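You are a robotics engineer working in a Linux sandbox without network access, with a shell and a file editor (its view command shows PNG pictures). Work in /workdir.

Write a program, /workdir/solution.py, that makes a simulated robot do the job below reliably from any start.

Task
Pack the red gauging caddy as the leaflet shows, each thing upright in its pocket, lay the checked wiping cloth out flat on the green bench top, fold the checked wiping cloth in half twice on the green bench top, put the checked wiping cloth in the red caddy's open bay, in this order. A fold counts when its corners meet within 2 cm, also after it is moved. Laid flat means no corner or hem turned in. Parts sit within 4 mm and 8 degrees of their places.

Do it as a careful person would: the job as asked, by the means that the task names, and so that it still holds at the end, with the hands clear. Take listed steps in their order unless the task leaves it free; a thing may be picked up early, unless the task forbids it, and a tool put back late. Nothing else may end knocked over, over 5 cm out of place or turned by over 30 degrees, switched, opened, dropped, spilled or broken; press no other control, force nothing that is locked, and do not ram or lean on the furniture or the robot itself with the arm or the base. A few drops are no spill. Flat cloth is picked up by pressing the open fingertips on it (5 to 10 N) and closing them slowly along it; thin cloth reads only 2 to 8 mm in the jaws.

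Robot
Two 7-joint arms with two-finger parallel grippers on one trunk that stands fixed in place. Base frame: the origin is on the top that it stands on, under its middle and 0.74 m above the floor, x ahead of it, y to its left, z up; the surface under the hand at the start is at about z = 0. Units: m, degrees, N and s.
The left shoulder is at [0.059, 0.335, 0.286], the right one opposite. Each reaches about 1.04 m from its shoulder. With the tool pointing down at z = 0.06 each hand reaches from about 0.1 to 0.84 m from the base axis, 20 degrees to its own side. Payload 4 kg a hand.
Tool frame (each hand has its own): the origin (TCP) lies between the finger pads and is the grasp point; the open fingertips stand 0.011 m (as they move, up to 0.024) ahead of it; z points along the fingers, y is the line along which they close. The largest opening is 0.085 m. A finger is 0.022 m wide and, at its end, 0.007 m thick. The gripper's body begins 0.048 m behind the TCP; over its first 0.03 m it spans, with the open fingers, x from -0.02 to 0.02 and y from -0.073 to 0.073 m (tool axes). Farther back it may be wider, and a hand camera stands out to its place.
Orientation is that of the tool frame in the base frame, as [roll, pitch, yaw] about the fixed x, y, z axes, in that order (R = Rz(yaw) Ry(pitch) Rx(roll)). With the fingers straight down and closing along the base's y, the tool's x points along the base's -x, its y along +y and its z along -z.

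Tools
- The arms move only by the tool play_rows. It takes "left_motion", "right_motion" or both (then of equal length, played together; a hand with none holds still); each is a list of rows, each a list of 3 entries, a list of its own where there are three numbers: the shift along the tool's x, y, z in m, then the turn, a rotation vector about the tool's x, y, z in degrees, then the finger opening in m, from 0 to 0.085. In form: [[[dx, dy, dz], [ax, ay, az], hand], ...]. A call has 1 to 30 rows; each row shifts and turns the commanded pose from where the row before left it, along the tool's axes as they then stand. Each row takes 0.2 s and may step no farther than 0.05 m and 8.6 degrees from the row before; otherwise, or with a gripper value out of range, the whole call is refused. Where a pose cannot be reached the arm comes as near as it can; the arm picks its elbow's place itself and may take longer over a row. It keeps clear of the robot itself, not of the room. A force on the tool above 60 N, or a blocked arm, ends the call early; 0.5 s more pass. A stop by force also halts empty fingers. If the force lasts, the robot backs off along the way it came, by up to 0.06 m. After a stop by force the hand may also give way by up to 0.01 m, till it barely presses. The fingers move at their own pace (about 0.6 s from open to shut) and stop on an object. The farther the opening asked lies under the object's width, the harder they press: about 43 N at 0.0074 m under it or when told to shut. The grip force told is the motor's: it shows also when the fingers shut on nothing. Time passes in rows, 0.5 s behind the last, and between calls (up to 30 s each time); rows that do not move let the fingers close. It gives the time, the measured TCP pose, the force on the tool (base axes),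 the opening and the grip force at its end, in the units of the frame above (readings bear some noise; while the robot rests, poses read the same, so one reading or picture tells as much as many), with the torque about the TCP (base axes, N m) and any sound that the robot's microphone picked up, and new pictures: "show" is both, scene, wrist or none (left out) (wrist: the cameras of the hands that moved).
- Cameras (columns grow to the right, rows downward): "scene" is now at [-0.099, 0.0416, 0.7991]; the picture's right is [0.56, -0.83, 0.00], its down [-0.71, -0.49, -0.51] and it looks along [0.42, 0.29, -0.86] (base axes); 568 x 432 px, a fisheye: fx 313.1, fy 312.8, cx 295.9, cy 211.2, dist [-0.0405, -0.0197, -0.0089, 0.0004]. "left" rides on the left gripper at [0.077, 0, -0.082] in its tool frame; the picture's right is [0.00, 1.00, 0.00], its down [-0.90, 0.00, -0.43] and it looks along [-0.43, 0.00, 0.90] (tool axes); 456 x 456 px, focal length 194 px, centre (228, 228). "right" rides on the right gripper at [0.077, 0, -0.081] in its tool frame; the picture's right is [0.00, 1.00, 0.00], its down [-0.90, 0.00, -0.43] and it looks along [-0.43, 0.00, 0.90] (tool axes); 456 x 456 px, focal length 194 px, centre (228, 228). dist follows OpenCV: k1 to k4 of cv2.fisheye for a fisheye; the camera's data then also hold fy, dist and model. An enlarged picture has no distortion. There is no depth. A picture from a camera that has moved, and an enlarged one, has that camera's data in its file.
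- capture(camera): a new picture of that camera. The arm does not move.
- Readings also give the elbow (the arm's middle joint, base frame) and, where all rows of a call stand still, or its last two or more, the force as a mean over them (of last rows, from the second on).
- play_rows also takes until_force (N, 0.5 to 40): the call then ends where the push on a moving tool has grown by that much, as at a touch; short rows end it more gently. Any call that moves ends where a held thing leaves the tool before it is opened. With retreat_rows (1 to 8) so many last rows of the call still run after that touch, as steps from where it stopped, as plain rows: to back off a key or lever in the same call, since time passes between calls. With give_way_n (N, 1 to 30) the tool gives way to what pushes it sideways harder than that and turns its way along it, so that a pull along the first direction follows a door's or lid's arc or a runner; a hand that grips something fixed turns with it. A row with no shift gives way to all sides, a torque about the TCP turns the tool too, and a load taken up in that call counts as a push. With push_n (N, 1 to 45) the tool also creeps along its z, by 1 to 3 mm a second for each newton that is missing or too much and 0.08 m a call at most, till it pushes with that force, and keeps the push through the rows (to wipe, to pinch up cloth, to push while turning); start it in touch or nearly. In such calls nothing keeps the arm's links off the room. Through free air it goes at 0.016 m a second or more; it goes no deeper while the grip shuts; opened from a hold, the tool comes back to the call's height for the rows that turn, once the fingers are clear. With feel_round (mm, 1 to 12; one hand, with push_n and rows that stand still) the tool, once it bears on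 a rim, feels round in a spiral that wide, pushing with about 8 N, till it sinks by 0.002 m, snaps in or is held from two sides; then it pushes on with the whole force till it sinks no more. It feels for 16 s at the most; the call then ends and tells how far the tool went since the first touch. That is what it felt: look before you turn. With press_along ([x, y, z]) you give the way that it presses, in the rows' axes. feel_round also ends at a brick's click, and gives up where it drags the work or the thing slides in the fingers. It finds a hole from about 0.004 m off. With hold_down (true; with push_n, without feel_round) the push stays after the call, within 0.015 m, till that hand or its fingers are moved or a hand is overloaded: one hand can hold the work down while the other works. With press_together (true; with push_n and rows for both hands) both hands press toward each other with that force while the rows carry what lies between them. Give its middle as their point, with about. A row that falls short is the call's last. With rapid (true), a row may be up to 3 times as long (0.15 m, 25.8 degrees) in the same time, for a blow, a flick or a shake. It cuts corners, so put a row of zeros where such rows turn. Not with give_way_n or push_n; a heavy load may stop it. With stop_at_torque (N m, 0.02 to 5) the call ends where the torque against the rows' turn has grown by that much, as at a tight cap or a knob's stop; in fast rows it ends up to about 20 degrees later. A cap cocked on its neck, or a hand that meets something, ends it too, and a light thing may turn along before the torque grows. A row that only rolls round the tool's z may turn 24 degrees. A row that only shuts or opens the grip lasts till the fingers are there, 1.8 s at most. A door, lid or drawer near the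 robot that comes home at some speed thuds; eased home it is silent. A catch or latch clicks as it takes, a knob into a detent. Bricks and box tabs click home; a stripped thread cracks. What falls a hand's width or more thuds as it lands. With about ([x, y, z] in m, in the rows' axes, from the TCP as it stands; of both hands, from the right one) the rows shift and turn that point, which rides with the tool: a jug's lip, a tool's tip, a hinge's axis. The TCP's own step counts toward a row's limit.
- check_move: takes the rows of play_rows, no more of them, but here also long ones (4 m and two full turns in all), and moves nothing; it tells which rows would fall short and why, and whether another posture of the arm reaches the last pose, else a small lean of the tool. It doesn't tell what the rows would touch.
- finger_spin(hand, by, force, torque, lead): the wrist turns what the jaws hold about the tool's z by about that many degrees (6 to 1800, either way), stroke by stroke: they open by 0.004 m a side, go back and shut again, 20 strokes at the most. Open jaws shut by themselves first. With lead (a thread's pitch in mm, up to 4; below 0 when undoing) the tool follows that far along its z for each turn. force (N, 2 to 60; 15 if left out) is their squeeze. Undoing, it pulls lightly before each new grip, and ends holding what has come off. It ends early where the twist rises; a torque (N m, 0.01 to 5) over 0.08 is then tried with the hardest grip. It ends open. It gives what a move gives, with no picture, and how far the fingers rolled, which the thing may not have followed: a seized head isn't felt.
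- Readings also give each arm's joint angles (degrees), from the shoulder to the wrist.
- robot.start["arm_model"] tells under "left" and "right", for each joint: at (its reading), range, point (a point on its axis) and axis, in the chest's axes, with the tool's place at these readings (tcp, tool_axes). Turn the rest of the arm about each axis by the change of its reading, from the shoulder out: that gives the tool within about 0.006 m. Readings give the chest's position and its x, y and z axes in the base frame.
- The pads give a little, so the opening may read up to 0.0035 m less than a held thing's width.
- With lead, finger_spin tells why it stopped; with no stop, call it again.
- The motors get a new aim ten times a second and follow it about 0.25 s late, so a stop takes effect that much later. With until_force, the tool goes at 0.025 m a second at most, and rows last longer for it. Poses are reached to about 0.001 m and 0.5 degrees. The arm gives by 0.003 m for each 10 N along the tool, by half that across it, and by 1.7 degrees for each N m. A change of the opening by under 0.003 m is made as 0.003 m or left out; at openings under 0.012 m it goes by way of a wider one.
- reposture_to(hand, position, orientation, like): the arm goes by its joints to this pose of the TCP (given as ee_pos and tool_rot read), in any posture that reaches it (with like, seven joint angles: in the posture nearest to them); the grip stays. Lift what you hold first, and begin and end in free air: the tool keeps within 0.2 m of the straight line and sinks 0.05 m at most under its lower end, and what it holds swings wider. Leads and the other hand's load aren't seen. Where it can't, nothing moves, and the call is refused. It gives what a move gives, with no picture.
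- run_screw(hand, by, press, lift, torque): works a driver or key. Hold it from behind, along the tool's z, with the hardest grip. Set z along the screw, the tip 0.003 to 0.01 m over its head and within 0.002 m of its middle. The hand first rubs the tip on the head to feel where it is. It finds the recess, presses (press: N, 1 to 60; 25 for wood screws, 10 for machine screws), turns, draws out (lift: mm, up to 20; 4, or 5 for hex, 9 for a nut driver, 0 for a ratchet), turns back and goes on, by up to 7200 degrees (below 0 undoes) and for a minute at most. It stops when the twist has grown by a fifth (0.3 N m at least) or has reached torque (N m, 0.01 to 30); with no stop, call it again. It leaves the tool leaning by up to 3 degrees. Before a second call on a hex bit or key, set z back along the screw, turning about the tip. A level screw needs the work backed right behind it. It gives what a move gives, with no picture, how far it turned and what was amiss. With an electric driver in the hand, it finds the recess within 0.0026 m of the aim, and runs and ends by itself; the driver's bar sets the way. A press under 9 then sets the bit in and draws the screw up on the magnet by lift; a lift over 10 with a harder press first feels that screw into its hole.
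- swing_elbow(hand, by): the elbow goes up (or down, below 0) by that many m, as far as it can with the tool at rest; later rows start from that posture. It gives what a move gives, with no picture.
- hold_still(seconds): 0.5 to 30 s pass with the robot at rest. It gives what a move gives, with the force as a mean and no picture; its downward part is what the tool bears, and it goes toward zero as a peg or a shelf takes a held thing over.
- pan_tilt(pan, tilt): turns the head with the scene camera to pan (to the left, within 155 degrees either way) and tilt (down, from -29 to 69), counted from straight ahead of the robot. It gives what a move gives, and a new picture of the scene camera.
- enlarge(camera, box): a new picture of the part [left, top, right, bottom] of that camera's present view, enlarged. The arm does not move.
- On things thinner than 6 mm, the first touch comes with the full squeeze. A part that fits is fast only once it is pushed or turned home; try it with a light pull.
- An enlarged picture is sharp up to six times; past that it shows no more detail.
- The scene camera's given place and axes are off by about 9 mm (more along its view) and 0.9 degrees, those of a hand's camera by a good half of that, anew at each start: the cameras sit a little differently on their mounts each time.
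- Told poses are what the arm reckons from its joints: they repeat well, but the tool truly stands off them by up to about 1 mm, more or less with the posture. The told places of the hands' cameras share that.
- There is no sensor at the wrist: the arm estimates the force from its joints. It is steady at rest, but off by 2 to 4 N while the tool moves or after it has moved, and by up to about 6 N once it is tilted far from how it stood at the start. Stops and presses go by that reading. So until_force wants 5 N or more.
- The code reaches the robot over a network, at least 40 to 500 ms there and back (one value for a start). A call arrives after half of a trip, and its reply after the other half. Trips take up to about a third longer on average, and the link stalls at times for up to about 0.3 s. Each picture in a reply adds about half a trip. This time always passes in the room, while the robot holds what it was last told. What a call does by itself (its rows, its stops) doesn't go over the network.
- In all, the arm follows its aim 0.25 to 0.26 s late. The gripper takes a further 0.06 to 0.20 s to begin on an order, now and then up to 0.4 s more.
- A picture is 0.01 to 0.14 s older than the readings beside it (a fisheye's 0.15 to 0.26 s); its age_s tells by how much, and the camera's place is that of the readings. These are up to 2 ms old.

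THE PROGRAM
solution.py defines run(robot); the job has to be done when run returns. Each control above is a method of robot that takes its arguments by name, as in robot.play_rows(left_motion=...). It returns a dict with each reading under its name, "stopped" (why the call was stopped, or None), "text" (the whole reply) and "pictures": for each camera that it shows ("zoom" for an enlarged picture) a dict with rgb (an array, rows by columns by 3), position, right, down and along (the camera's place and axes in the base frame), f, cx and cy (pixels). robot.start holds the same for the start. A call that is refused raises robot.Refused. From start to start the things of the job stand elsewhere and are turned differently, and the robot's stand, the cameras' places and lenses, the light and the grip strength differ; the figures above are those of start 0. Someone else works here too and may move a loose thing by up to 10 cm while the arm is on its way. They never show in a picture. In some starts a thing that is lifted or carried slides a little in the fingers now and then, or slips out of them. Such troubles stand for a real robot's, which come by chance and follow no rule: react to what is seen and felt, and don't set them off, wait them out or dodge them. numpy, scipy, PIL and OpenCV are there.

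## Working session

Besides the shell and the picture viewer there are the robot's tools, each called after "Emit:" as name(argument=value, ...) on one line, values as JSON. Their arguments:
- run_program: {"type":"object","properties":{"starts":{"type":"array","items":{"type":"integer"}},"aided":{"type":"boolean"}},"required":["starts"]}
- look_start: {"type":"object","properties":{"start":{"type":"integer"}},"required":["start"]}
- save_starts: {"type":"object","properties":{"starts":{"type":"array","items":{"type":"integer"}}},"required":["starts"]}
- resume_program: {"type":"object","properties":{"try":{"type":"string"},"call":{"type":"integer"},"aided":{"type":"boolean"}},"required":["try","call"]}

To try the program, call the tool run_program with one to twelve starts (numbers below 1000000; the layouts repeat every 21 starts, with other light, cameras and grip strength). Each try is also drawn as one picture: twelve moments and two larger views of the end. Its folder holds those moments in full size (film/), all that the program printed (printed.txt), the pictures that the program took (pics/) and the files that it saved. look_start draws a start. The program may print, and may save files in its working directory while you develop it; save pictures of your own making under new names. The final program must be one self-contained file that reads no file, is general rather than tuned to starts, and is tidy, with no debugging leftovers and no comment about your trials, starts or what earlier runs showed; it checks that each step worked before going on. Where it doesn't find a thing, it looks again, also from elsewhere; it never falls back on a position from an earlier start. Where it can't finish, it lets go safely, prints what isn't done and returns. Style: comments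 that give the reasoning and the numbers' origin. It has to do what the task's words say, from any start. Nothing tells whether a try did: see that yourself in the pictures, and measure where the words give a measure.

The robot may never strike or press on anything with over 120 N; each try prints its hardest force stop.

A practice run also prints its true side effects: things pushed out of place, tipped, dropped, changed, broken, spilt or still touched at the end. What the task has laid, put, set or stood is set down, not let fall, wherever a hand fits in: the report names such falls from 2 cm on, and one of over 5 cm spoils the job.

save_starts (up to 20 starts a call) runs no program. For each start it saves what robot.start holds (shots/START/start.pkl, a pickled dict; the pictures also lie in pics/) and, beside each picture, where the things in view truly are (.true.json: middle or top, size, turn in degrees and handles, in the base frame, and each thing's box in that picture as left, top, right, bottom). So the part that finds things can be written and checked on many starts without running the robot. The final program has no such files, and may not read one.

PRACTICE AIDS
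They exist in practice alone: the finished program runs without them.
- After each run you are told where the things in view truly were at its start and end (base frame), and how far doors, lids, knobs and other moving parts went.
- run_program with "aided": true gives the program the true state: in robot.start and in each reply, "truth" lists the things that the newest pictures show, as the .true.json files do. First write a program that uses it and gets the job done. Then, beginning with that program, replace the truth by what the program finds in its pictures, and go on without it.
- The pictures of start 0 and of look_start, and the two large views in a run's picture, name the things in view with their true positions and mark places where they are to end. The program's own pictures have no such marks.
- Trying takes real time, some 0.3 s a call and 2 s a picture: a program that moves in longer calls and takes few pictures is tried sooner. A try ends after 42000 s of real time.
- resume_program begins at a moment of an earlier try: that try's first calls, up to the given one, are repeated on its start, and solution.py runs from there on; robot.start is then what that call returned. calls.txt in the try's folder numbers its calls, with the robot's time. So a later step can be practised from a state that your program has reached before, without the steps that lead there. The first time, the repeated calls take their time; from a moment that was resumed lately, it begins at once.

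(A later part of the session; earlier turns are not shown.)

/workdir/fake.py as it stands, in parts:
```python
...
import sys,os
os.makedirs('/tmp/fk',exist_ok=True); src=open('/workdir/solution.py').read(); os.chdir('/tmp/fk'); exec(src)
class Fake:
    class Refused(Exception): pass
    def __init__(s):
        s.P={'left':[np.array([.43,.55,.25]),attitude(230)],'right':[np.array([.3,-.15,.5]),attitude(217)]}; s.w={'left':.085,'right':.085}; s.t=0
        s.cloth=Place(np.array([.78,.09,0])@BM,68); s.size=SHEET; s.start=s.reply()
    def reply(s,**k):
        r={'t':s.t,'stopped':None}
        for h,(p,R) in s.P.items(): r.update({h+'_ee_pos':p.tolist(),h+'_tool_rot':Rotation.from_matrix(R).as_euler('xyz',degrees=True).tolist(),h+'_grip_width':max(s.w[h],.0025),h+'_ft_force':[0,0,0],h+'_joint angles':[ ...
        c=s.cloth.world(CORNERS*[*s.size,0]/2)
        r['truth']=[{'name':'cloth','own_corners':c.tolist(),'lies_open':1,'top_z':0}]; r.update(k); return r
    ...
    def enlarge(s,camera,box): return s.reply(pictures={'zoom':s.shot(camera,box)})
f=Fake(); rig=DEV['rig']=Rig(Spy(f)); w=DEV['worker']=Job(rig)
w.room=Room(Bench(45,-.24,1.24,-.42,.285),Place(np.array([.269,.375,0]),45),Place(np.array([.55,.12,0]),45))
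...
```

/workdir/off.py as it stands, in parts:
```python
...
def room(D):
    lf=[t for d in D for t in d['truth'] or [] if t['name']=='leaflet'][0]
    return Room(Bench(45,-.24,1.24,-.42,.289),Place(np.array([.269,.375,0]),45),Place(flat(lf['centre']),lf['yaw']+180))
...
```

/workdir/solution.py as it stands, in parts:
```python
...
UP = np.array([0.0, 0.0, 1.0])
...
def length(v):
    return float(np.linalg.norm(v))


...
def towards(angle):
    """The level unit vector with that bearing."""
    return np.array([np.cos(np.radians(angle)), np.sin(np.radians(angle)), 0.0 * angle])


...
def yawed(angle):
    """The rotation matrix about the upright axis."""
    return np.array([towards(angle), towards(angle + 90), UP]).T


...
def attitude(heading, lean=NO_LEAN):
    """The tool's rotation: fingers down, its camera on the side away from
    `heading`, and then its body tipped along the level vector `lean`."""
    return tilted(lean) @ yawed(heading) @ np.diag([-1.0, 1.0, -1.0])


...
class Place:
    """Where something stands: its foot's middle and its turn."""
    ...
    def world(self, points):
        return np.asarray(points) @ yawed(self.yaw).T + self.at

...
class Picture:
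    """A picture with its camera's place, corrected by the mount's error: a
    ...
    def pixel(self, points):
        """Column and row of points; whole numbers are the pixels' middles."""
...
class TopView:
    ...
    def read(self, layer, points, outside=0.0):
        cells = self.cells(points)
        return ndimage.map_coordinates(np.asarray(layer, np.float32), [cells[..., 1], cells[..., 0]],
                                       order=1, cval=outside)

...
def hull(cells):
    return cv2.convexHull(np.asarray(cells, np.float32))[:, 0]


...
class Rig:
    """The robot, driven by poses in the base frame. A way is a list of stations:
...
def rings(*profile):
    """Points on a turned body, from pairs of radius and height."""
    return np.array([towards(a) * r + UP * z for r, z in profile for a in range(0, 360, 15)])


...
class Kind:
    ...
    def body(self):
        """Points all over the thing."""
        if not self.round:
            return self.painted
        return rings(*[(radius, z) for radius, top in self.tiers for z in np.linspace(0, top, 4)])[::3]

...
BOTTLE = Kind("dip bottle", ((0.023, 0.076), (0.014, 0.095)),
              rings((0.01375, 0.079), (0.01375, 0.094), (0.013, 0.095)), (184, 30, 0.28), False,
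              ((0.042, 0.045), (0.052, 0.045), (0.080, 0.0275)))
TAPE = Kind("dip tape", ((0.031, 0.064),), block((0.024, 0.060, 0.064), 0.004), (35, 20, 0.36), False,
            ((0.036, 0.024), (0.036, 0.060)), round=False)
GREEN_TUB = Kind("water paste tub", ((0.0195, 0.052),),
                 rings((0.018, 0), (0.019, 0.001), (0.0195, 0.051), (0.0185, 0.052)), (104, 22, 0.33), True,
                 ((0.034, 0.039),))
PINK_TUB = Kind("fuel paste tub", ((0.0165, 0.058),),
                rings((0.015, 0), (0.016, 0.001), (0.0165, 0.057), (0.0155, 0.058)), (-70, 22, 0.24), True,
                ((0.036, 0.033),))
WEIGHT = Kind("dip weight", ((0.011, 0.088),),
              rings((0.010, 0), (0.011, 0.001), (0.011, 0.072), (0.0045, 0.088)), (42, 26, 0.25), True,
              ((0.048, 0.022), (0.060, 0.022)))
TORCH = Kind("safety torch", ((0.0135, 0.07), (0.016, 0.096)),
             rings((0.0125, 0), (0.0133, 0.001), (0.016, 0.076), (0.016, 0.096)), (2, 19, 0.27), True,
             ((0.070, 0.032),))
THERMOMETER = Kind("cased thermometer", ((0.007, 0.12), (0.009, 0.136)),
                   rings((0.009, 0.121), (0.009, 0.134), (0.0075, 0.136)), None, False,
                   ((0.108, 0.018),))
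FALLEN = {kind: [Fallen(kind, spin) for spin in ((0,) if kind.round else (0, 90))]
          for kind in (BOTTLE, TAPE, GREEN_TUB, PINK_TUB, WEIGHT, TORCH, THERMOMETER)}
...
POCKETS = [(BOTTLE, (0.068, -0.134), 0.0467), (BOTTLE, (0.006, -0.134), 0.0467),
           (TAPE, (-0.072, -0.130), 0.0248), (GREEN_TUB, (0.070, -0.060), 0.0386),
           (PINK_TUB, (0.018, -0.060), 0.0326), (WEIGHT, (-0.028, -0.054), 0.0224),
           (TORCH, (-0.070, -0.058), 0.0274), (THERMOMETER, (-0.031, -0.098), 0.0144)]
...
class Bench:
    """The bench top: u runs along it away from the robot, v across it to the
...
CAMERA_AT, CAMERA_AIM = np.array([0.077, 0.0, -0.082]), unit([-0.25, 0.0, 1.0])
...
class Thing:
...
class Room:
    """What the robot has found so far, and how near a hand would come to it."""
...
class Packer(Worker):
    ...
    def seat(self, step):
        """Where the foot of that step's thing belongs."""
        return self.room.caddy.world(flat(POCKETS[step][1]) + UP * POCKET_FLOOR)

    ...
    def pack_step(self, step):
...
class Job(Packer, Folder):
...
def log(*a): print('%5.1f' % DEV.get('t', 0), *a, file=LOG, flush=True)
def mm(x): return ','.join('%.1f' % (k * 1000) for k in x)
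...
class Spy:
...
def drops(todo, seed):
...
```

```bash
cd /workdir && cat > fake2.py <<'E'
# dry run of the recovery code on a kinematic fake with drawn things
import sys,os
os.makedirs('/tmp/fk',exist_ok=True); src=open('/workdir/solution.py').read(); f1=open('/workdir/fake.py').read(); os.chdir('/tmp/fk'); exec(src); exec(f1[f1.index('class Fake'):f1.index('f=Fake()')])
COL={BOTTLE:(50,100,200),TAPE:(225,185,30),GREEN_TUB:(50,160,90),PINK_TUB:(235,110,180),WEIGHT:(130,120,40),TORCH:(230,120,40),THERMOMETER:(235,235,235)}
class F2(Fake):
    held=None
    def play_rows(s,left_motion=None,right_motion=None,**k):
        for h,rows in(('left',left_motion),('right',right_motion)):
            for sh,tu,op in rows or []:
                assert length(sh)<=.05 and length(tu)<=8.6 and 0<=op<=.085,(sh,tu,op)
                p,R=s.P[h]; p,R=p+R@sh,R@Rotation.from_rotvec(tu,degrees=True).as_matrix(); s.P[h]=[p,R]; s.w[h]=op; s.t+=.2
                if s.held and s.held[0]==h:
                    _,o,a,b,wd=s.held; o[1],o[2]=p+R@a,R@b
                    if op>wd+.002: s.held=None; print('released',o[0].name,mm(o[1]),'axis',o[2][:,2].round(2))
                    else: s.w[h]=wd
                else:
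                    for o in s.things:
                        pts=(o[0].body@o[2].T+o[1]-p)@R; wd=np.ptp(pts[:,1]) if not o[0].round or abs(o[2][:,2]@R[:,1])>.5 else 2*o[0].tiers[0][0]
                        if length(o[1]+o[2][:,2]*o[0].height*.55-p)<.045 and op<wd-.004: s.held=(h,o,R.T@(o[1]-p),R.T@o[2],wd); s.w[h]=wd
        return s.reply()
    def shot(s,cam,box):
        k=456/(box[2]-box[0])
        if cam=='scene': e=np.array([-.1,.04,.8]); R=attitude(200,-towards(20)*0); ax=np.array([[0,1,0],[-.94,0,-.34],[-.34,0,.94]])@R.T
        else: p,R=s.P[cam]; e=p+R@CAMERA_AT; ax=np.array([[0,1,0],[-.9026,0,-.4305],[-.4305,0,.9026]])@R.T
        if cam=='scene': ax=np.array([towards(-70),-towards(20)*.94-UP*.34,towards(20)*.34-UP*.94])
        d=dict(position=e.tolist(),right=ax[0],down=ax[1],along=ax[2],f=194*k,cx=(228-box[0])*k,cy=(228-box[1])*k,rgb=np.zeros((456,456,3),np.uint8))
        P=Picture(d,np.eye(3),np.zeros(6)); im=np.zeros((456,456,3),np.uint8)+np.uint8([120,150,128])
        for kind,o,R in s.things:
            for pts,c in ((rings((kind.tiers[0][0],0),(kind.tiers[0][0],kind.tiers[0][1])) if kind in (BOTTLE,THERMOMETER) else None,(70,50,40)),(kind.painted,COL[kind])):
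                if pts is not None: cv2.fillConvexPoly(im,(hull(P.pixel(pts@R.T+o)).clip(-3000,3000)*16).round().astype(np.int32),c,cv2.LINE_AA,4)
        d['rgb']=im; return d
for kind,yaw in ((BOTTLE,30),(THERMOMETER,120),(TAPE,200),(TORCH,100)):
    f=F2(); k=FALLEN[kind][0]; pl=Place(np.array([.2,.05,0]),yaw); f.things=[[kind,pl.world(k.foot),yawed(yaw)@k.turn]]
    rig=DEV['rig']=Rig(Spy(f)); w=DEV['worker']=Job(rig)
    w.room=Room(Bench(45,-.24,1.24,-.42,.285),Place(np.array([.269,.375,0]),45),Place(np.array([.55,.12,0]),45))
    step=[p[0] for p in POCKETS].index(kind); w.room.things=[Thing(k,Place(w.seat(i),45),True) for i,(k,_,_) in enumerate(POCKETS) if i!=step]
    w.see_caddy=lambda *a:True; w.is_seated=lambda *a:True
    if kind is TORCH: drops({TORCH:'any'},0)
    try: w.pack_step(step)
    except Exception: log(traceback.format_exc())
print(open('log.txt').read())
E
time python fake2.py | cut -c1-170
```

```text
released dip bottle 140.1,150.1,-5.1 axis [-0.  0.  1.]
released dip bottle 407.3,327.0,-2.1 axis [-0. -0.  1.]
released cased thermometer 179.4,-89.4,-5.7 axis [ 0. -0.  1.]
released dip tape 290.2,-108.0,7.0 axis [-0.9  0.5  0. ]
released dip tape 263.0,-208.2,2.0 axis [-0.5 -0.9  0. ]
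released dip tape 179.8,-107.1,-5.2 axis [ 0. -0.  1.]
released dip tape 307.7,234.6,-2.2 axis [ 0. -0.  1.]
released safety torch 300.0,150.0,-5.0 axis [ 0. -0.  1.]
  0.0 plan 0 [] -> [None None]
 11.2    strays #8 tle/F0 0.946 y30 | bottle 0.493 y0
 12.2    strays #11 tle/F0 0.953 y30 | bottle 0.399 y0
 12.2 examine dip bottle 200.1,49.9,0.0 True dip bottle/F0 (200.0,50.1,0.0 y30.0) no truth
 12.2 survey [('bottle', '')] missing [] (550.0,120.0,0.0 y45.0)
 12.2 plan 0 [] -> [None None]
 28.0 take <dip bottle 200.0,50.1,0.0> G(left tip9 sl8 tilt40 30>0 m31.0) -> True
 35.0 set_down 144.8,141.7,59.7 heading 120 lean 50 [0 0 0 0 0 0 0]
 45.0    strays #29 bottle 0.994 y0 | tle/F0 0.588 y114
 47.4    strays #32 bottle 0.972 y0 | tle/F0 0.506 y176
 47.4 examine dip bottle 140.0,150.1,0.0 True dip bottle (143.2,150.0,0.0 y0.0) no truth
 47.4 stand_up <dip bottle 200.0,50.1,0.0> [] -> True
 47.4 plan 0 [] -> [<dip bottle 143.2,150.0,0.0> G(left tip42 sl7 tilt-15 120>195 m13.8)]
 49.4 confirm True err before  after 
 52.6 take <dip bottle 142.5,146.1,0.0> G(left tip42 sl7 tilt-15 120>195 m13.8) -> True
 55.4   held w 46.0 aim 414.8,329.1,73.9
 56.6 put_in G(left tip42 sl7 tilt-15 120>195 m13.8) 0 -> True
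 58.2 plan 7 [] -> [None None]
 11.2    strays #61 ter/F0 0.921 y120 | ometer 0.000 y0
 14.6    strays #64 ter/F0 0.906 y120 | ometer 0.000 y0
 14.6 examine cased thermometer 199.7,51.1,0.0 True cased thermometer/F0 (199.5,50.5,0.0 y120.0) no truth
 14.6 survey [('ometer', '')] missing [] (550.0,120.0,0.0 y45.0)
 14.6 plan 7 [] -> [None None]
 30.8 take <cased thermometer 199.5,50.5,0.0> G(right tip2 sl8 tilt28 120>0 m31.0) -> True
 39.0 set_down 189.3,-72.5,81.5 heading -120 lean 62 [0 0 0 0 0 0 0]
 50.6    strays #83 ometer 0.974 y0 | ter/F0 0.420 y106
 53.0    strays #86 ometer 0.967 y0 | ter/F0 0.269 y166
 53.0 examine cased thermometer 179.5,-89.5,0.0 True cased thermometer (183.8,-90.4,0.0 y0.0) no truth
 53.0 stand_up <cased thermometer 199.5,50.5,0.0> [] -> True
 53.0 plan 7 [] -> [<cased thermometer 183.8,-90.4,0.0> G(left tip108 sl7 tilt0 105>165 m15.5)]
 55.4 confirm True err before  after 
 58.0 take <cased thermometer 180.2,-91.9,0.0> G(left tip108 sl7 tilt0 105>165 m15.5) -> False
 70.6    strays #106 ometer 0.977 y0 | ter/F0 0.424 y106
 73.0    strays #109 ometer 0.967 y0 | ter/F0 0.271 y166
 73.0 examine cased thermometer 177.8,-88.3,0.0 True cased thermometer (183.8,-90.4,0.0 y0.0) no truth
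 73.0 survey [('ometer', '')] missing [] (550.0,120.0,0.0 y45.0)
 73.0 plan 7 [] -> [<cased thermometer 183.8,-90.4,0.0> G(left tip108 sl7 tilt0 105>165 m15.5)]
 75.4 confirm True err before  after 
 78.0 take <cased thermometer 180.2,-91.9,0.0> G(left tip108 sl7 tilt0 105>165 m15.5) -> False
 90.6    strays #129 ometer 0.977 y0 | ter/F0 0.424 y106
 93.0    strays #132 ometer 0.967 y0 | ter/F0 0.271 y166
 93.0 examine cased thermometer 177.8,-88.3,0.0 True cased thermometer (183.8,-90.4,0.0 y0.0) no truth
 93.0 survey [('ometer', '')] missing [] (550.0,120.0,0.0 y45.0)
 93.0 plan 7 [G(left tip108 sl7 tilt0 105>165 m15.5)] -> [<cased thermometer 183.8,-90.4,0.0> G(left tip108 sl7 tilt0 165>225 m14.9)]
 93.6 confirm True err before  after 
 96.2 take <cased thermometer 182.0,-90.1,0.0> G(left tip108 sl7 tilt0 165>225 m14.9) -> False
108.8    strays #152 ometer 0.977 y0 | ter/F0 0.424 y106
111.2    strays #155 ometer 0.967 y0 | ter/F0 0.271 y166
111.2 examine cased thermometer 177.8,-88.3,0.0 True cased thermometer (183.8,-90.4,0.0 y0.0) no truth
111.2 survey [('ometer', '')] missing [] (550.0,120.0,0.0 y45.0)
111.2 plan 7 [G(left tip108 sl7 tilt0 105>165 m15.5) G(left tip108 sl7 tilt0 165>225 m14.9)] -> [<cased thermometer 183.8,-90.4,0.0> G(left tip108 sl7 tilt-15 105>165 m14
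113.6 confirm True err before  after 
116.2 take <cased thermometer 180.7,-93.9,0.0> G(left tip108 sl7 tilt-15 105>165 m14.0) -> False
129.0    strays #175 ometer 0.977 y0 | ter/F0 0.424 y106
131.4    strays #178 ometer 0.967 y0 | ter/F0 0.271 y166
131.4 examine cased thermometer 177.8,-88.3,0.0 True cased thermometer (183.8,-90.4,0.0 y0.0) no truth
131.4 survey [('ometer', '')] missing [] (550.0,120.0,0.0 y45.0)
131.4 plan 7 [G(left tip108 sl7 tilt0 105>165 m15.5) G(left tip108 sl7 tilt0 165>225 m14.9) G(left tip108 sl7 tilt-15 105>165 m14.0)] -> [<cased thermometer 183.8,-90.4,0
133.4 confirm True err before  after 
136.0 take <cased thermometer 179.9,-90.2,0.0> G(left tip108 sl7 tilt15 120>210 m13.6) -> False
148.6    strays #198 ometer 0.977 y0 | ter/F0 0.424 y106
151.0    strays #201 ometer 0.967 y0 | ter/F0 0.271 y166
151.0 examine cased thermometer 177.8,-88.3,0.0 True cased thermometer (183.8,-90.4,0.0 y0.0) no truth
151.0 survey [('ometer', '')] missing [] (550.0,120.0,0.0 y45.0)
151.0 plan 7 [G(left tip108 sl7 tilt0 105>165 m15.5) G(left tip108 sl7 tilt0 165>225 m14.9) G(left tip108 sl7 tilt-15 105>165 m14.0) G(left tip108 sl7 tilt15 120>210 m13.
154.2 confirm True err before  after 
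156.8 take <cased thermometer 179.1,-90.2,0.0> G(left tip108 sl7 tilt15 60>120 m13.5) -> False
169.4    strays #221 ometer 0.977 y0 | ter/F0 0.424 y106
171.8    strays #224 ometer 0.967 y0 | ter/F0 0.271 y166
171.8 examine cased thermometer 177.8,-88.3,0.0 True cased thermometer (183.8,-90.4,0.0 y0.0) no truth
171.8 survey [('ometer', '')] missing [] (550.0,120.0,0.0 y45.0)
171.8 plan 7 [G(left tip108 sl7 tilt0 105>165 m15.5) G(left tip108 sl7 tilt0 165>225 m14.9) G(left tip108 sl7 tilt-15 105>165 m14.0) G(left tip108 sl7 tilt15 120>210 m13.
172.6 confirm True err before  after 
175.2 take <cased thermometer 184.0,-90.7,0.0> G(left tip108 sl7 tilt-15 165>225 m13.4) -> False
188.0    strays #244 ometer 0.977 y0 | ter/F0 0.424 y106
190.4    strays #247 ometer 0.967 y0 | ter/F0 0.271 y166
190.4 examine cased thermometer 177.8,-88.3,0.0 True cased thermometer (183.8,-90.4,0.0 y0.0) no truth
190.4 survey [('ometer', '')] missing [] (550.0,120.0,0.0 y45.0)
190.4 plan 7 [G(left tip108 sl7 tilt0 105>165 m15.5) G(left tip108 sl7 tilt0 165>225 m14.9) G(left tip108 sl7 tilt-15 105>165 m14.0) G(left tip108 sl7 tilt15 120>210 m13.
192.8 confirm True err before  after 
195.4 take <cased thermometer 181.4,-96.4,0.0> G(left tip108 sl7 tilt-28 105>165 m12.7) -> False
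208.2    strays #267 ometer 0.977 y0 | ter/F0 0.424 y106
210.6    strays #270 ometer 0.967 y0 | ter/F0 0.271 y166
210.6 examine cased thermometer 177.8,-88.3,0.0 True cased thermometer (183.8,-90.4,0.0 y0.0) no truth
210.6 survey [('ometer', '')] missing [] (550.0,120.0,0.0 y45.0)
210.6 plan 7 [G(left tip108 sl7 tilt0 105>165 m15.5) G(left tip108 sl7 tilt0 165>225 m14.9) G(left tip108 sl7 tilt-15 105>165 m14.0) G(left tip108 sl7 tilt15 120>210 m13.
211.8 confirm True err before  after 
214.4 take <cased thermometer 186.5,-91.3,0.0> G(left tip108 sl7 tilt-28 165>225 m12.1) -> False
227.2    strays #290 ometer 0.977 y0 | ter/F0 0.424 y106
229.6    strays #293 ometer 0.967 y0 | ter/F0 0.271 y166
229.6 examine cased thermometer 177.8,-88.3,0.0 True cased thermometer (183.8,-90.4,0.0 y0.0) no truth
229.6 survey [('ometer', '')] missing [] (550.0,120.0,0.0 y45.0)
229.6 plan 7 [G(left tip108 sl7 tilt0 105>165 m15.5) G(left tip108 sl7 tilt0 165>225 m14.9) G(left tip108 sl7 tilt-15 105>165 m14.0) G(left tip108 sl7 tilt15 120>210 m13.
233.2 confirm True err before  after 
236.0 take <cased thermometer 179.8,-89.1,0.0> G(left tip108 sl7 tilt28 45>105 m12.1) -> False
248.6    strays #313 ometer 0.977 y0 | ter/F0 0.424 y106
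251.0    strays #316 ometer 0.967 y0 | ter/F0 0.271 y166
251.0 examine cased thermometer 177.8,-88.3,0.0 True cased thermometer (183.8,-90.4,0.0 y0.0) no truth
251.0 survey [('ometer', '')] missing [] (550.0,120.0,0.0 y45.0)
251.0 Traceback (most recent call last):
  File "/workdir/fake2.py", line 39, in <module>
    try: w.pack_step(step)
         ~~~~~~~~~~~^^^^^^
  File "<string>", line 1611, in pack_step
GiveUp: the cased thermometer is not in its pocket

251.0 plan 2 [] -> [None None]
 11.0    strays #331 ape/F0 0.972 y21 | p tape 0.689 y134 | ape/F1 0.668 y-136
 12.0    strays #334 ape/F0 0.974 y-159 | p tape 0.737 y127 | ape/F1 0.704 y-141
 12.0 examine dip tape 205.9,52.4,0.0 True dip tape/F0 (200.0,50.1,0.0 y200.7) no truth
 12.0 survey [('p tape', '')] missing [] (550.0,120.0,0.0 y45.0)
 12.0 plan 2 [] -> [None None]
 25.6 take <dip tape 200.0,50.1,0.0> G(left tip2 sl8 tilt0 200>0 m16.0) -> True
 30.6 set_down 260.0,-89.9,20.8 heading 150 lean 0 [0 0 0 0 0 0 0]
 40.2    strays #352 ape/F0 0.995 y-31 | p tape 0.706 y51 | ape/F1 0.676 y135
 41.2    strays #355 ape/F0 0.985 y-31 | p tape 0.746 y47 | ape/F1 0.715 y133
 41.2 examine dip tape 260.0,-89.9,0.0 True dip tape/F0 (266.9,-91.6,0.0 y329.3) no truth
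 41.2 stand_up <dip tape 200.0,50.1,0.0> [] -> True
 41.2 plan 2 [] -> [None None]
 58.2 take <dip tape 266.9,-91.6,0.0> G(left tip2 sl8 tilt0 329>0 m16.0) -> True
 64.2 set_down 246.9,-231.6,20.8 heading 60 lean 0 [0 0 0 0 0 0 0]
 76.2    strays #374 ape/F0 0.971 y60 | p tape 0.670 y42 | ape/F1 0.651 y-5
 79.0    strays #377 ape/F0 0.946 y-121 | p tape 0.743 y-15 | ape/F1 0.708 y76
 79.0 examine dip tape 246.9,-231.6,0.0 True dip tape/F0 (241.6,-236.6,0.0 y239.1) no truth
 79.0 stand_up <dip tape 266.9,-91.6,0.0> [] -> True
 79.0 plan 2 [] -> [None None]
 93.8 take <dip tape 241.6,-236.6,0.0> G(left tip2 sl4 tilt-15 419>0 m20.2) -> True
100.2 set_down 187.1,-87.0,37.5 heading 60 lean 75 [0 0 0 0 0 0 0]
113.0    strays #397 p tape 0.981 y60 | ape/F1 0.928 y-31 | ape/F0 0.633 y2
114.4    strays #400 p tape 0.977 y60 | ape/F1 0.909 y149 | ape/F0 0.731 y177
114.4 examine dip tape 181.6,-96.6,0.0 True dip tape (179.7,-110.0,0.0 y59.8) no truth
114.4 stand_up <dip tape 241.6,-236.6,0.0> [] -> True
114.4 plan 2 [] -> [<dip tape 179.7,-110.0,0.0> G(left tip36 sl7 tilt0 149>135 m7.4)]
116.8 confirm True err before  after 
119.6 take <dip tape 182.7,-108.9,0.0> G(left tip36 sl7 tilt0 149>135 m7.4) -> True
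122.8   held w 24.1 aim 310.0,232.2,67.9
124.0 put_in G(left tip36 sl7 tilt0 149>135 m7.4) 2 -> True
125.6 plan 6 [] -> [None None]
 11.2    strays #429 rch/F0 0.964 y100 |  torch 0.556 y0
 13.6    strays #432 rch/F0 0.965 y100 |  torch 0.237 y0
 13.6 examine safety torch 200.1,49.9,0.0 True safety torch/F0 (199.9,50.0,0.0 y100.0) no truth
 13.6 survey [(' torch', '')] missing [] (550.0,120.0,0.0 y45.0)
 13.6 plan 6 [] -> [None None]
 26.6 take <safety torch 199.9,50.0,0.0> G(right tip2 sl8 tilt-15 280>0 m31.0) -> True
 32.8 set_down 299.9,138.2,56.4 heading -90 lean 75 [0 0 0 0 0 0 0]
 41.0    strays #449  torch 0.987 y0 | rch/F0 0.579 y-46
 42.4    strays #452  torch 0.978 y0 | rch/F0 0.643 y176
 42.4 examine safety torch 299.9,150.0,0.0 True safety torch (303.2,149.7,0.0 y0.0) no truth
 42.4 stand_up <safety torch 199.9,50.0,0.0> [] -> True
 47.0 plan 6 [] -> [<safety torch 303.2,149.7,0.0> G(right tip70 sl7 tilt0 225>225 m13.2)]
 50.4 confirm True err before  after 
 53.0 take <safety torch 302.0,151.8,0.0> G(right tip70 sl7 tilt0 225>225 m13.2) -> False
 61.2    strays #470  torch 0.988 y0 | rch/F0 0.579 y-45
 62.6    strays #473  torch 0.978 y0 | rch/F0 0.643 y176
 62.6 examine safety torch 298.1,149.6,0.0 True safety torch (303.2,149.6,0.0 y0.0) no truth
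 62.6 survey [(' torch', '')] missing [] (550.0,120.0,0.0 y45.0)
 67.2 plan 6 [] -> [<safety torch 303.2,149.6,0.0> G(right tip70 sl7 tilt0 225>225 m13.2)]
 70.6 confirm True err before  after 
 73.2 take <safety torch 302.0,151.8,0.0> G(right tip70 sl7 tilt0 225>225 m13.2) -> False
 81.4    strays #491  torch 0.988 y0 | rch/F0 0.579 y-45
 82.8    strays #494  torch 0.978 y0 | rch/F0 0.643 y176
 82.8 examine safety torch 298.1,149.6,0.0 True safety torch (303.2,149.6,0.0 y0.0) no truth
 82.8 survey [(' torch', '')] missing [] (550.0,120.0,0.0 y45.0)
 87.4 plan 6 [G(right tip70 sl7 tilt0 225>225 m13.2)] -> [<safety torch 303.2,149.6,0.0> G(right tip70 sl7 tilt0 165>195 m12.5)]
 90.8 confirm True err before  after 
 93.4 take <safety torch 302.6,149.3,0.0> G(right tip70 sl7 tilt0 165>195 m12.5) -> False
101.6    strays #512  torch 0.988 y0 | rch/F0 0.579 y-45
103.0    strays #515  torch 0.978 y0 | rch/F0 0.643 y176
103.0 examine safety torch 298.1,149.6,0.0 True safety torch (303.2,149.6,0.0 y0.0) no truth
103.0 survey [(' torch', '')] missing [] (550.0,120.0,0.0 y45.0)
107.6 plan 6 [G(right tip70 sl7 tilt0 225>225 m13.2) G(right tip70 sl7 tilt0 165>195 m12.5)] -> [<safety torch 303.2,149.6,0.0> G(right tip70 sl7 tilt15 240>240 m11.9)]
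111.0 confirm True err before  after 
113.6 take <safety torch 300.6,150.8,0.0> G(right tip70 sl7 tilt15 240>240 m11.9) -> False
121.8    strays #533  torch 0.988 y0 | rch/F0 0.579 y-45
123.2    strays #536  torch 0.978 y0 | rch/F0 0.643 y176
123.2 examine safety torch 298.1,149.6,0.0 True safety torch (303.2,149.6,0.0 y0.0) no truth
123.2 survey [(' torch', '')] missing [] (550.0,120.0,0.0 y45.0)
127.8 plan 6 [G(right tip70 sl7 tilt0 225>225 m13.2) G(right tip70 sl7 tilt0 165>195 m12.5) G(right tip70 sl7 tilt15 240>240 m11.9)] -> [<safety torch 303.2,149.6,0.0> G(
131.6 confirm True err before  after 
134.2 take <safety torch 301.1,150.0,0.0> G(right tip70 sl7 tilt15 180>210 m11.2) -> False
142.4    strays #554  torch 0.988 y0 | rch/F0 0.579 y-45
143.8    strays #557  torch 0.978 y0 | rch/F0 0.643 y176
143.8 examine safety torch 298.1,149.6,0.0 True safety torch (303.2,149.6,0.0 y0.0) no truth
143.8 survey [(' torch', '')] missing [] (550.0,120.0,0.0 y45.0)
148.4 plan 6 [G(right tip70 sl7 tilt0 225>225 m13.2) G(right tip70 sl7 tilt0 165>195 m12.5) G(right tip70 sl7 tilt15 240>240 m11.9) G(right tip70 sl7 tilt15 180>210 m11.2
153.2 confirm True err before  after 
155.8 take <safety torch 295.6,150.0,0.0> G(right tip70 sl7 tilt-15 0>30 m10.6) -> False
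165.0    strays #575  torch 0.988 y0 | rch/F0 0.579 y-45
166.4    strays #578  torch 0.978 y0 | rch/F0 0.643 y176
166.4 examine safety torch 298.1,149.6,0.0 True safety torch (303.2,149.6,0.0 y0.0) no truth
166.4 survey [(' torch', '')] missing [] (550.0,120.0,0.0 y45.0)
171.0 plan 6 [G(right tip70 sl7 tilt0 225>225 m13.2) G(right tip70 sl7 tilt0 165>195 m12.5) G(right tip70 sl7 tilt15 240>240 m11.9) G(right tip70 sl7 tilt15 180>210 m11.2
174.4 confirm True err before  after 
177.0 take <safety torch 298.9,154.4,0.0> G(right tip70 sl7 tilt-15 285>30 m10.6) -> False
185.2    strays #596  torch 0.988 y0 | rch/F0 0.579 y-45
186.6    strays #599  torch 0.978 y0 | rch/F0 0.643 y176
186.6 examine safety torch 298.1,149.6,0.0 True safety torch (303.2,149.6,0.0 y0.0) no truth
186.6 survey [(' torch', '')] missing [] (550.0,120.0,0.0 y45.0)
191.2 plan 6 [G(right tip70 sl7 tilt0 225>225 m13.2) G(right tip70 sl7 tilt0 165>195 m12.5) G(right tip70 sl7 tilt15 240>240 m11.9) G(right tip70 sl7 tilt15 180>210 m11.2
195.0 confirm True err before  after 
197.6 take <safety torch 299.9,149.6,0.0> G(right tip70 sl7 tilt28 240>240 m10.6) -> False
205.8    strays #617  torch 0.988 y0 | rch/F0 0.579 y-45
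207.2    strays #620  torch 0.978 y0 | rch/F0 0.643 y176
207.2 examine safety torch 298.1,149.6,0.0 True safety torch (303.2,149.6,0.0 y0.0) no truth
207.2 survey [(' torch', '')] missing [] (550.0,120.0,0.0 y45.0)
211.8 plan 6 [G(right tip70 sl7 tilt0 225>225 m13.2) G(right tip70 sl7 tilt0 165>195 m12.5) G(right tip70 sl7 tilt15 240>240 m11.9) G(right tip70 sl7 tilt15 180>210 m11.2
215.6 confirm True err before  after 
218.2 take <safety torch 299.7,150.0,0.0> G(right tip70 sl7 tilt28 180>210 m9.9) -> False
226.4    strays #638  torch 0.988 y0 | rch/F0 0.579 y-45
227.8    strays #641  torch 0.978 y0 | rch/F0 0.643 y176
227.8 examine safety torch 298.1,149.6,0.0 True safety torch (303.2,149.6,0.0 y0.0) no truth
227.8 survey [(' torch', '')] missing [] (550.0,120.0,0.0 y45.0)
232.4 plan 6 [G(right tip70 sl7 tilt0 225>225 m13.2) G(right tip70 sl7 tilt0 165>195 m12.5) G(right tip70 sl7 tilt15 240>240 m11.9) G(right tip70 sl7 tilt15 180>210 m11.2
236.2 confirm True err before  after 
239.0 take <safety torch 299.3,148.5,0.0> G(right tip70 sl7 tilt40 240>255 m9.4) -> False
247.2    strays #659  torch 0.988 y0 | rch/F0 0.579 y-45
248.6    strays #662  torch 0.978 y0 | rch/F0 0.643 y176
248.6 examine safety torch 298.1,149.6,0.0 True safety torch (303.2,149.6,0.0 y0.0) no truth
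248.6 survey [(' torch', '')] missing [] (550.0,120.0,0.0 y45.0)
248.6 Traceback (most recent call last):
  File "/workdir/fake2.py", line 39, in <module>
    try: w.pack_step(step)
         ~~~~~~~~~~~^^^^^^
  File "<string>", line 1611, in pack_step
GiveUp: the safety torch is not in its pocket


real	0m55.741s
user	0m54.378s
sys	0m1.464s
```

```bash
cd /workdir && ls && wc -l src/*.py dev.py devc.py x2.py && cat x2.py && cat mk2.py
```

```text
cl.sh
col.py
cv.py
dev.py
devc.py
e1.py
e10.py
e11.py
e12.py
e13.py
e14.py
e15.py
e16.py
e17.py
e2.py
e3.py
e4.py
e5.py
e6.py
e7.py
e8.py
e9.py
fake.py
fake2.py
ik.py
kin.py
lg.sh
lib0.py
lib1.py
lib2.py
lib3.py
lib4.py
lib5.py
lib6.py
meas.py
mk.py
mk2.py
mm.py
mont.py
off.py
pf.py
pics
pl.sh
plan.py
prof.py
runs
shots
solution.py
spyl.py
src
src_029
start0
t1.py
t2.py
t3.py
t4.py
t5.py
t6.py
t7.py
t8.py
t9.py
vt.py
x1.py
x2.py
   324 src/p0.py
   119 src/p1.py
   395 src/p2.py
   778 src/p3.py
   150 src/p4.py
   161 src/p5.py
   241 src/p6.py
    17 src/p9.py
    79 dev.py
   119 devc.py
    18 x2.py
  2401 total
def run(robot):
    v = ticket(12, 'x30')
    B, T, G, P, W, L, H = BOTTLE, TAPE, GREEN_TUB, PINK_TUB, WEIGHT, TORCH, THERMOMETER
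    drops([{B: 'any', G: 'any'}, {B: 'any', W: 'any'}, {T: 'flat', P: 'any'}, {T: 'side', L: 'any'}, {G: 'any', H: 'any'}, {P: 'any', H: 'any'},
           {W: 'any', L: 'any'}, {H: 'any'}, {T: 'flat', G: 'any'}, {T: 'side', W: 'any'}, {B: 'any', P: 'any'}, {L: 'any', H: 'any'}][v], v)
    log('VAR', v)
    rig = DEV['rig'] = Rig(Spy(robot)); w = DEV['worker'] = Job(rig)
    try:
        w.get_bearings()
        try: w.pack(); log('PACKED')
        except GiveUp as e: log('GIVEUP', e)
        except Exception: log(traceback.format_exc())
        w.park('right'); w.park('left')
        view, yaw = w.fold_once(w.spread())
        w.stow(*w.fold_again(view, yaw)); w.is_stowed(); w.park('left'); log('DONE')
    except GiveUp as e: log('GIVEUP', e)
    except Exception: log(traceback.format_exc())
    log('real', time.time() - T0)
# mk2.py [exp.py] -> solution.py = src/p*.py (+ dev.py + exp)
import sys,glob
s=''.join(open(f).read() for f in sorted(glob.glob('/workdir/src/p*.py')))
if len(sys.argv)>1: s+=open('/workdir/dev.py').read()+''.join(open(f).read() for f in sys.argv[1:])
open('/workdir/solution.py','w').write(s); compile(s,'solution.py','exec')
```

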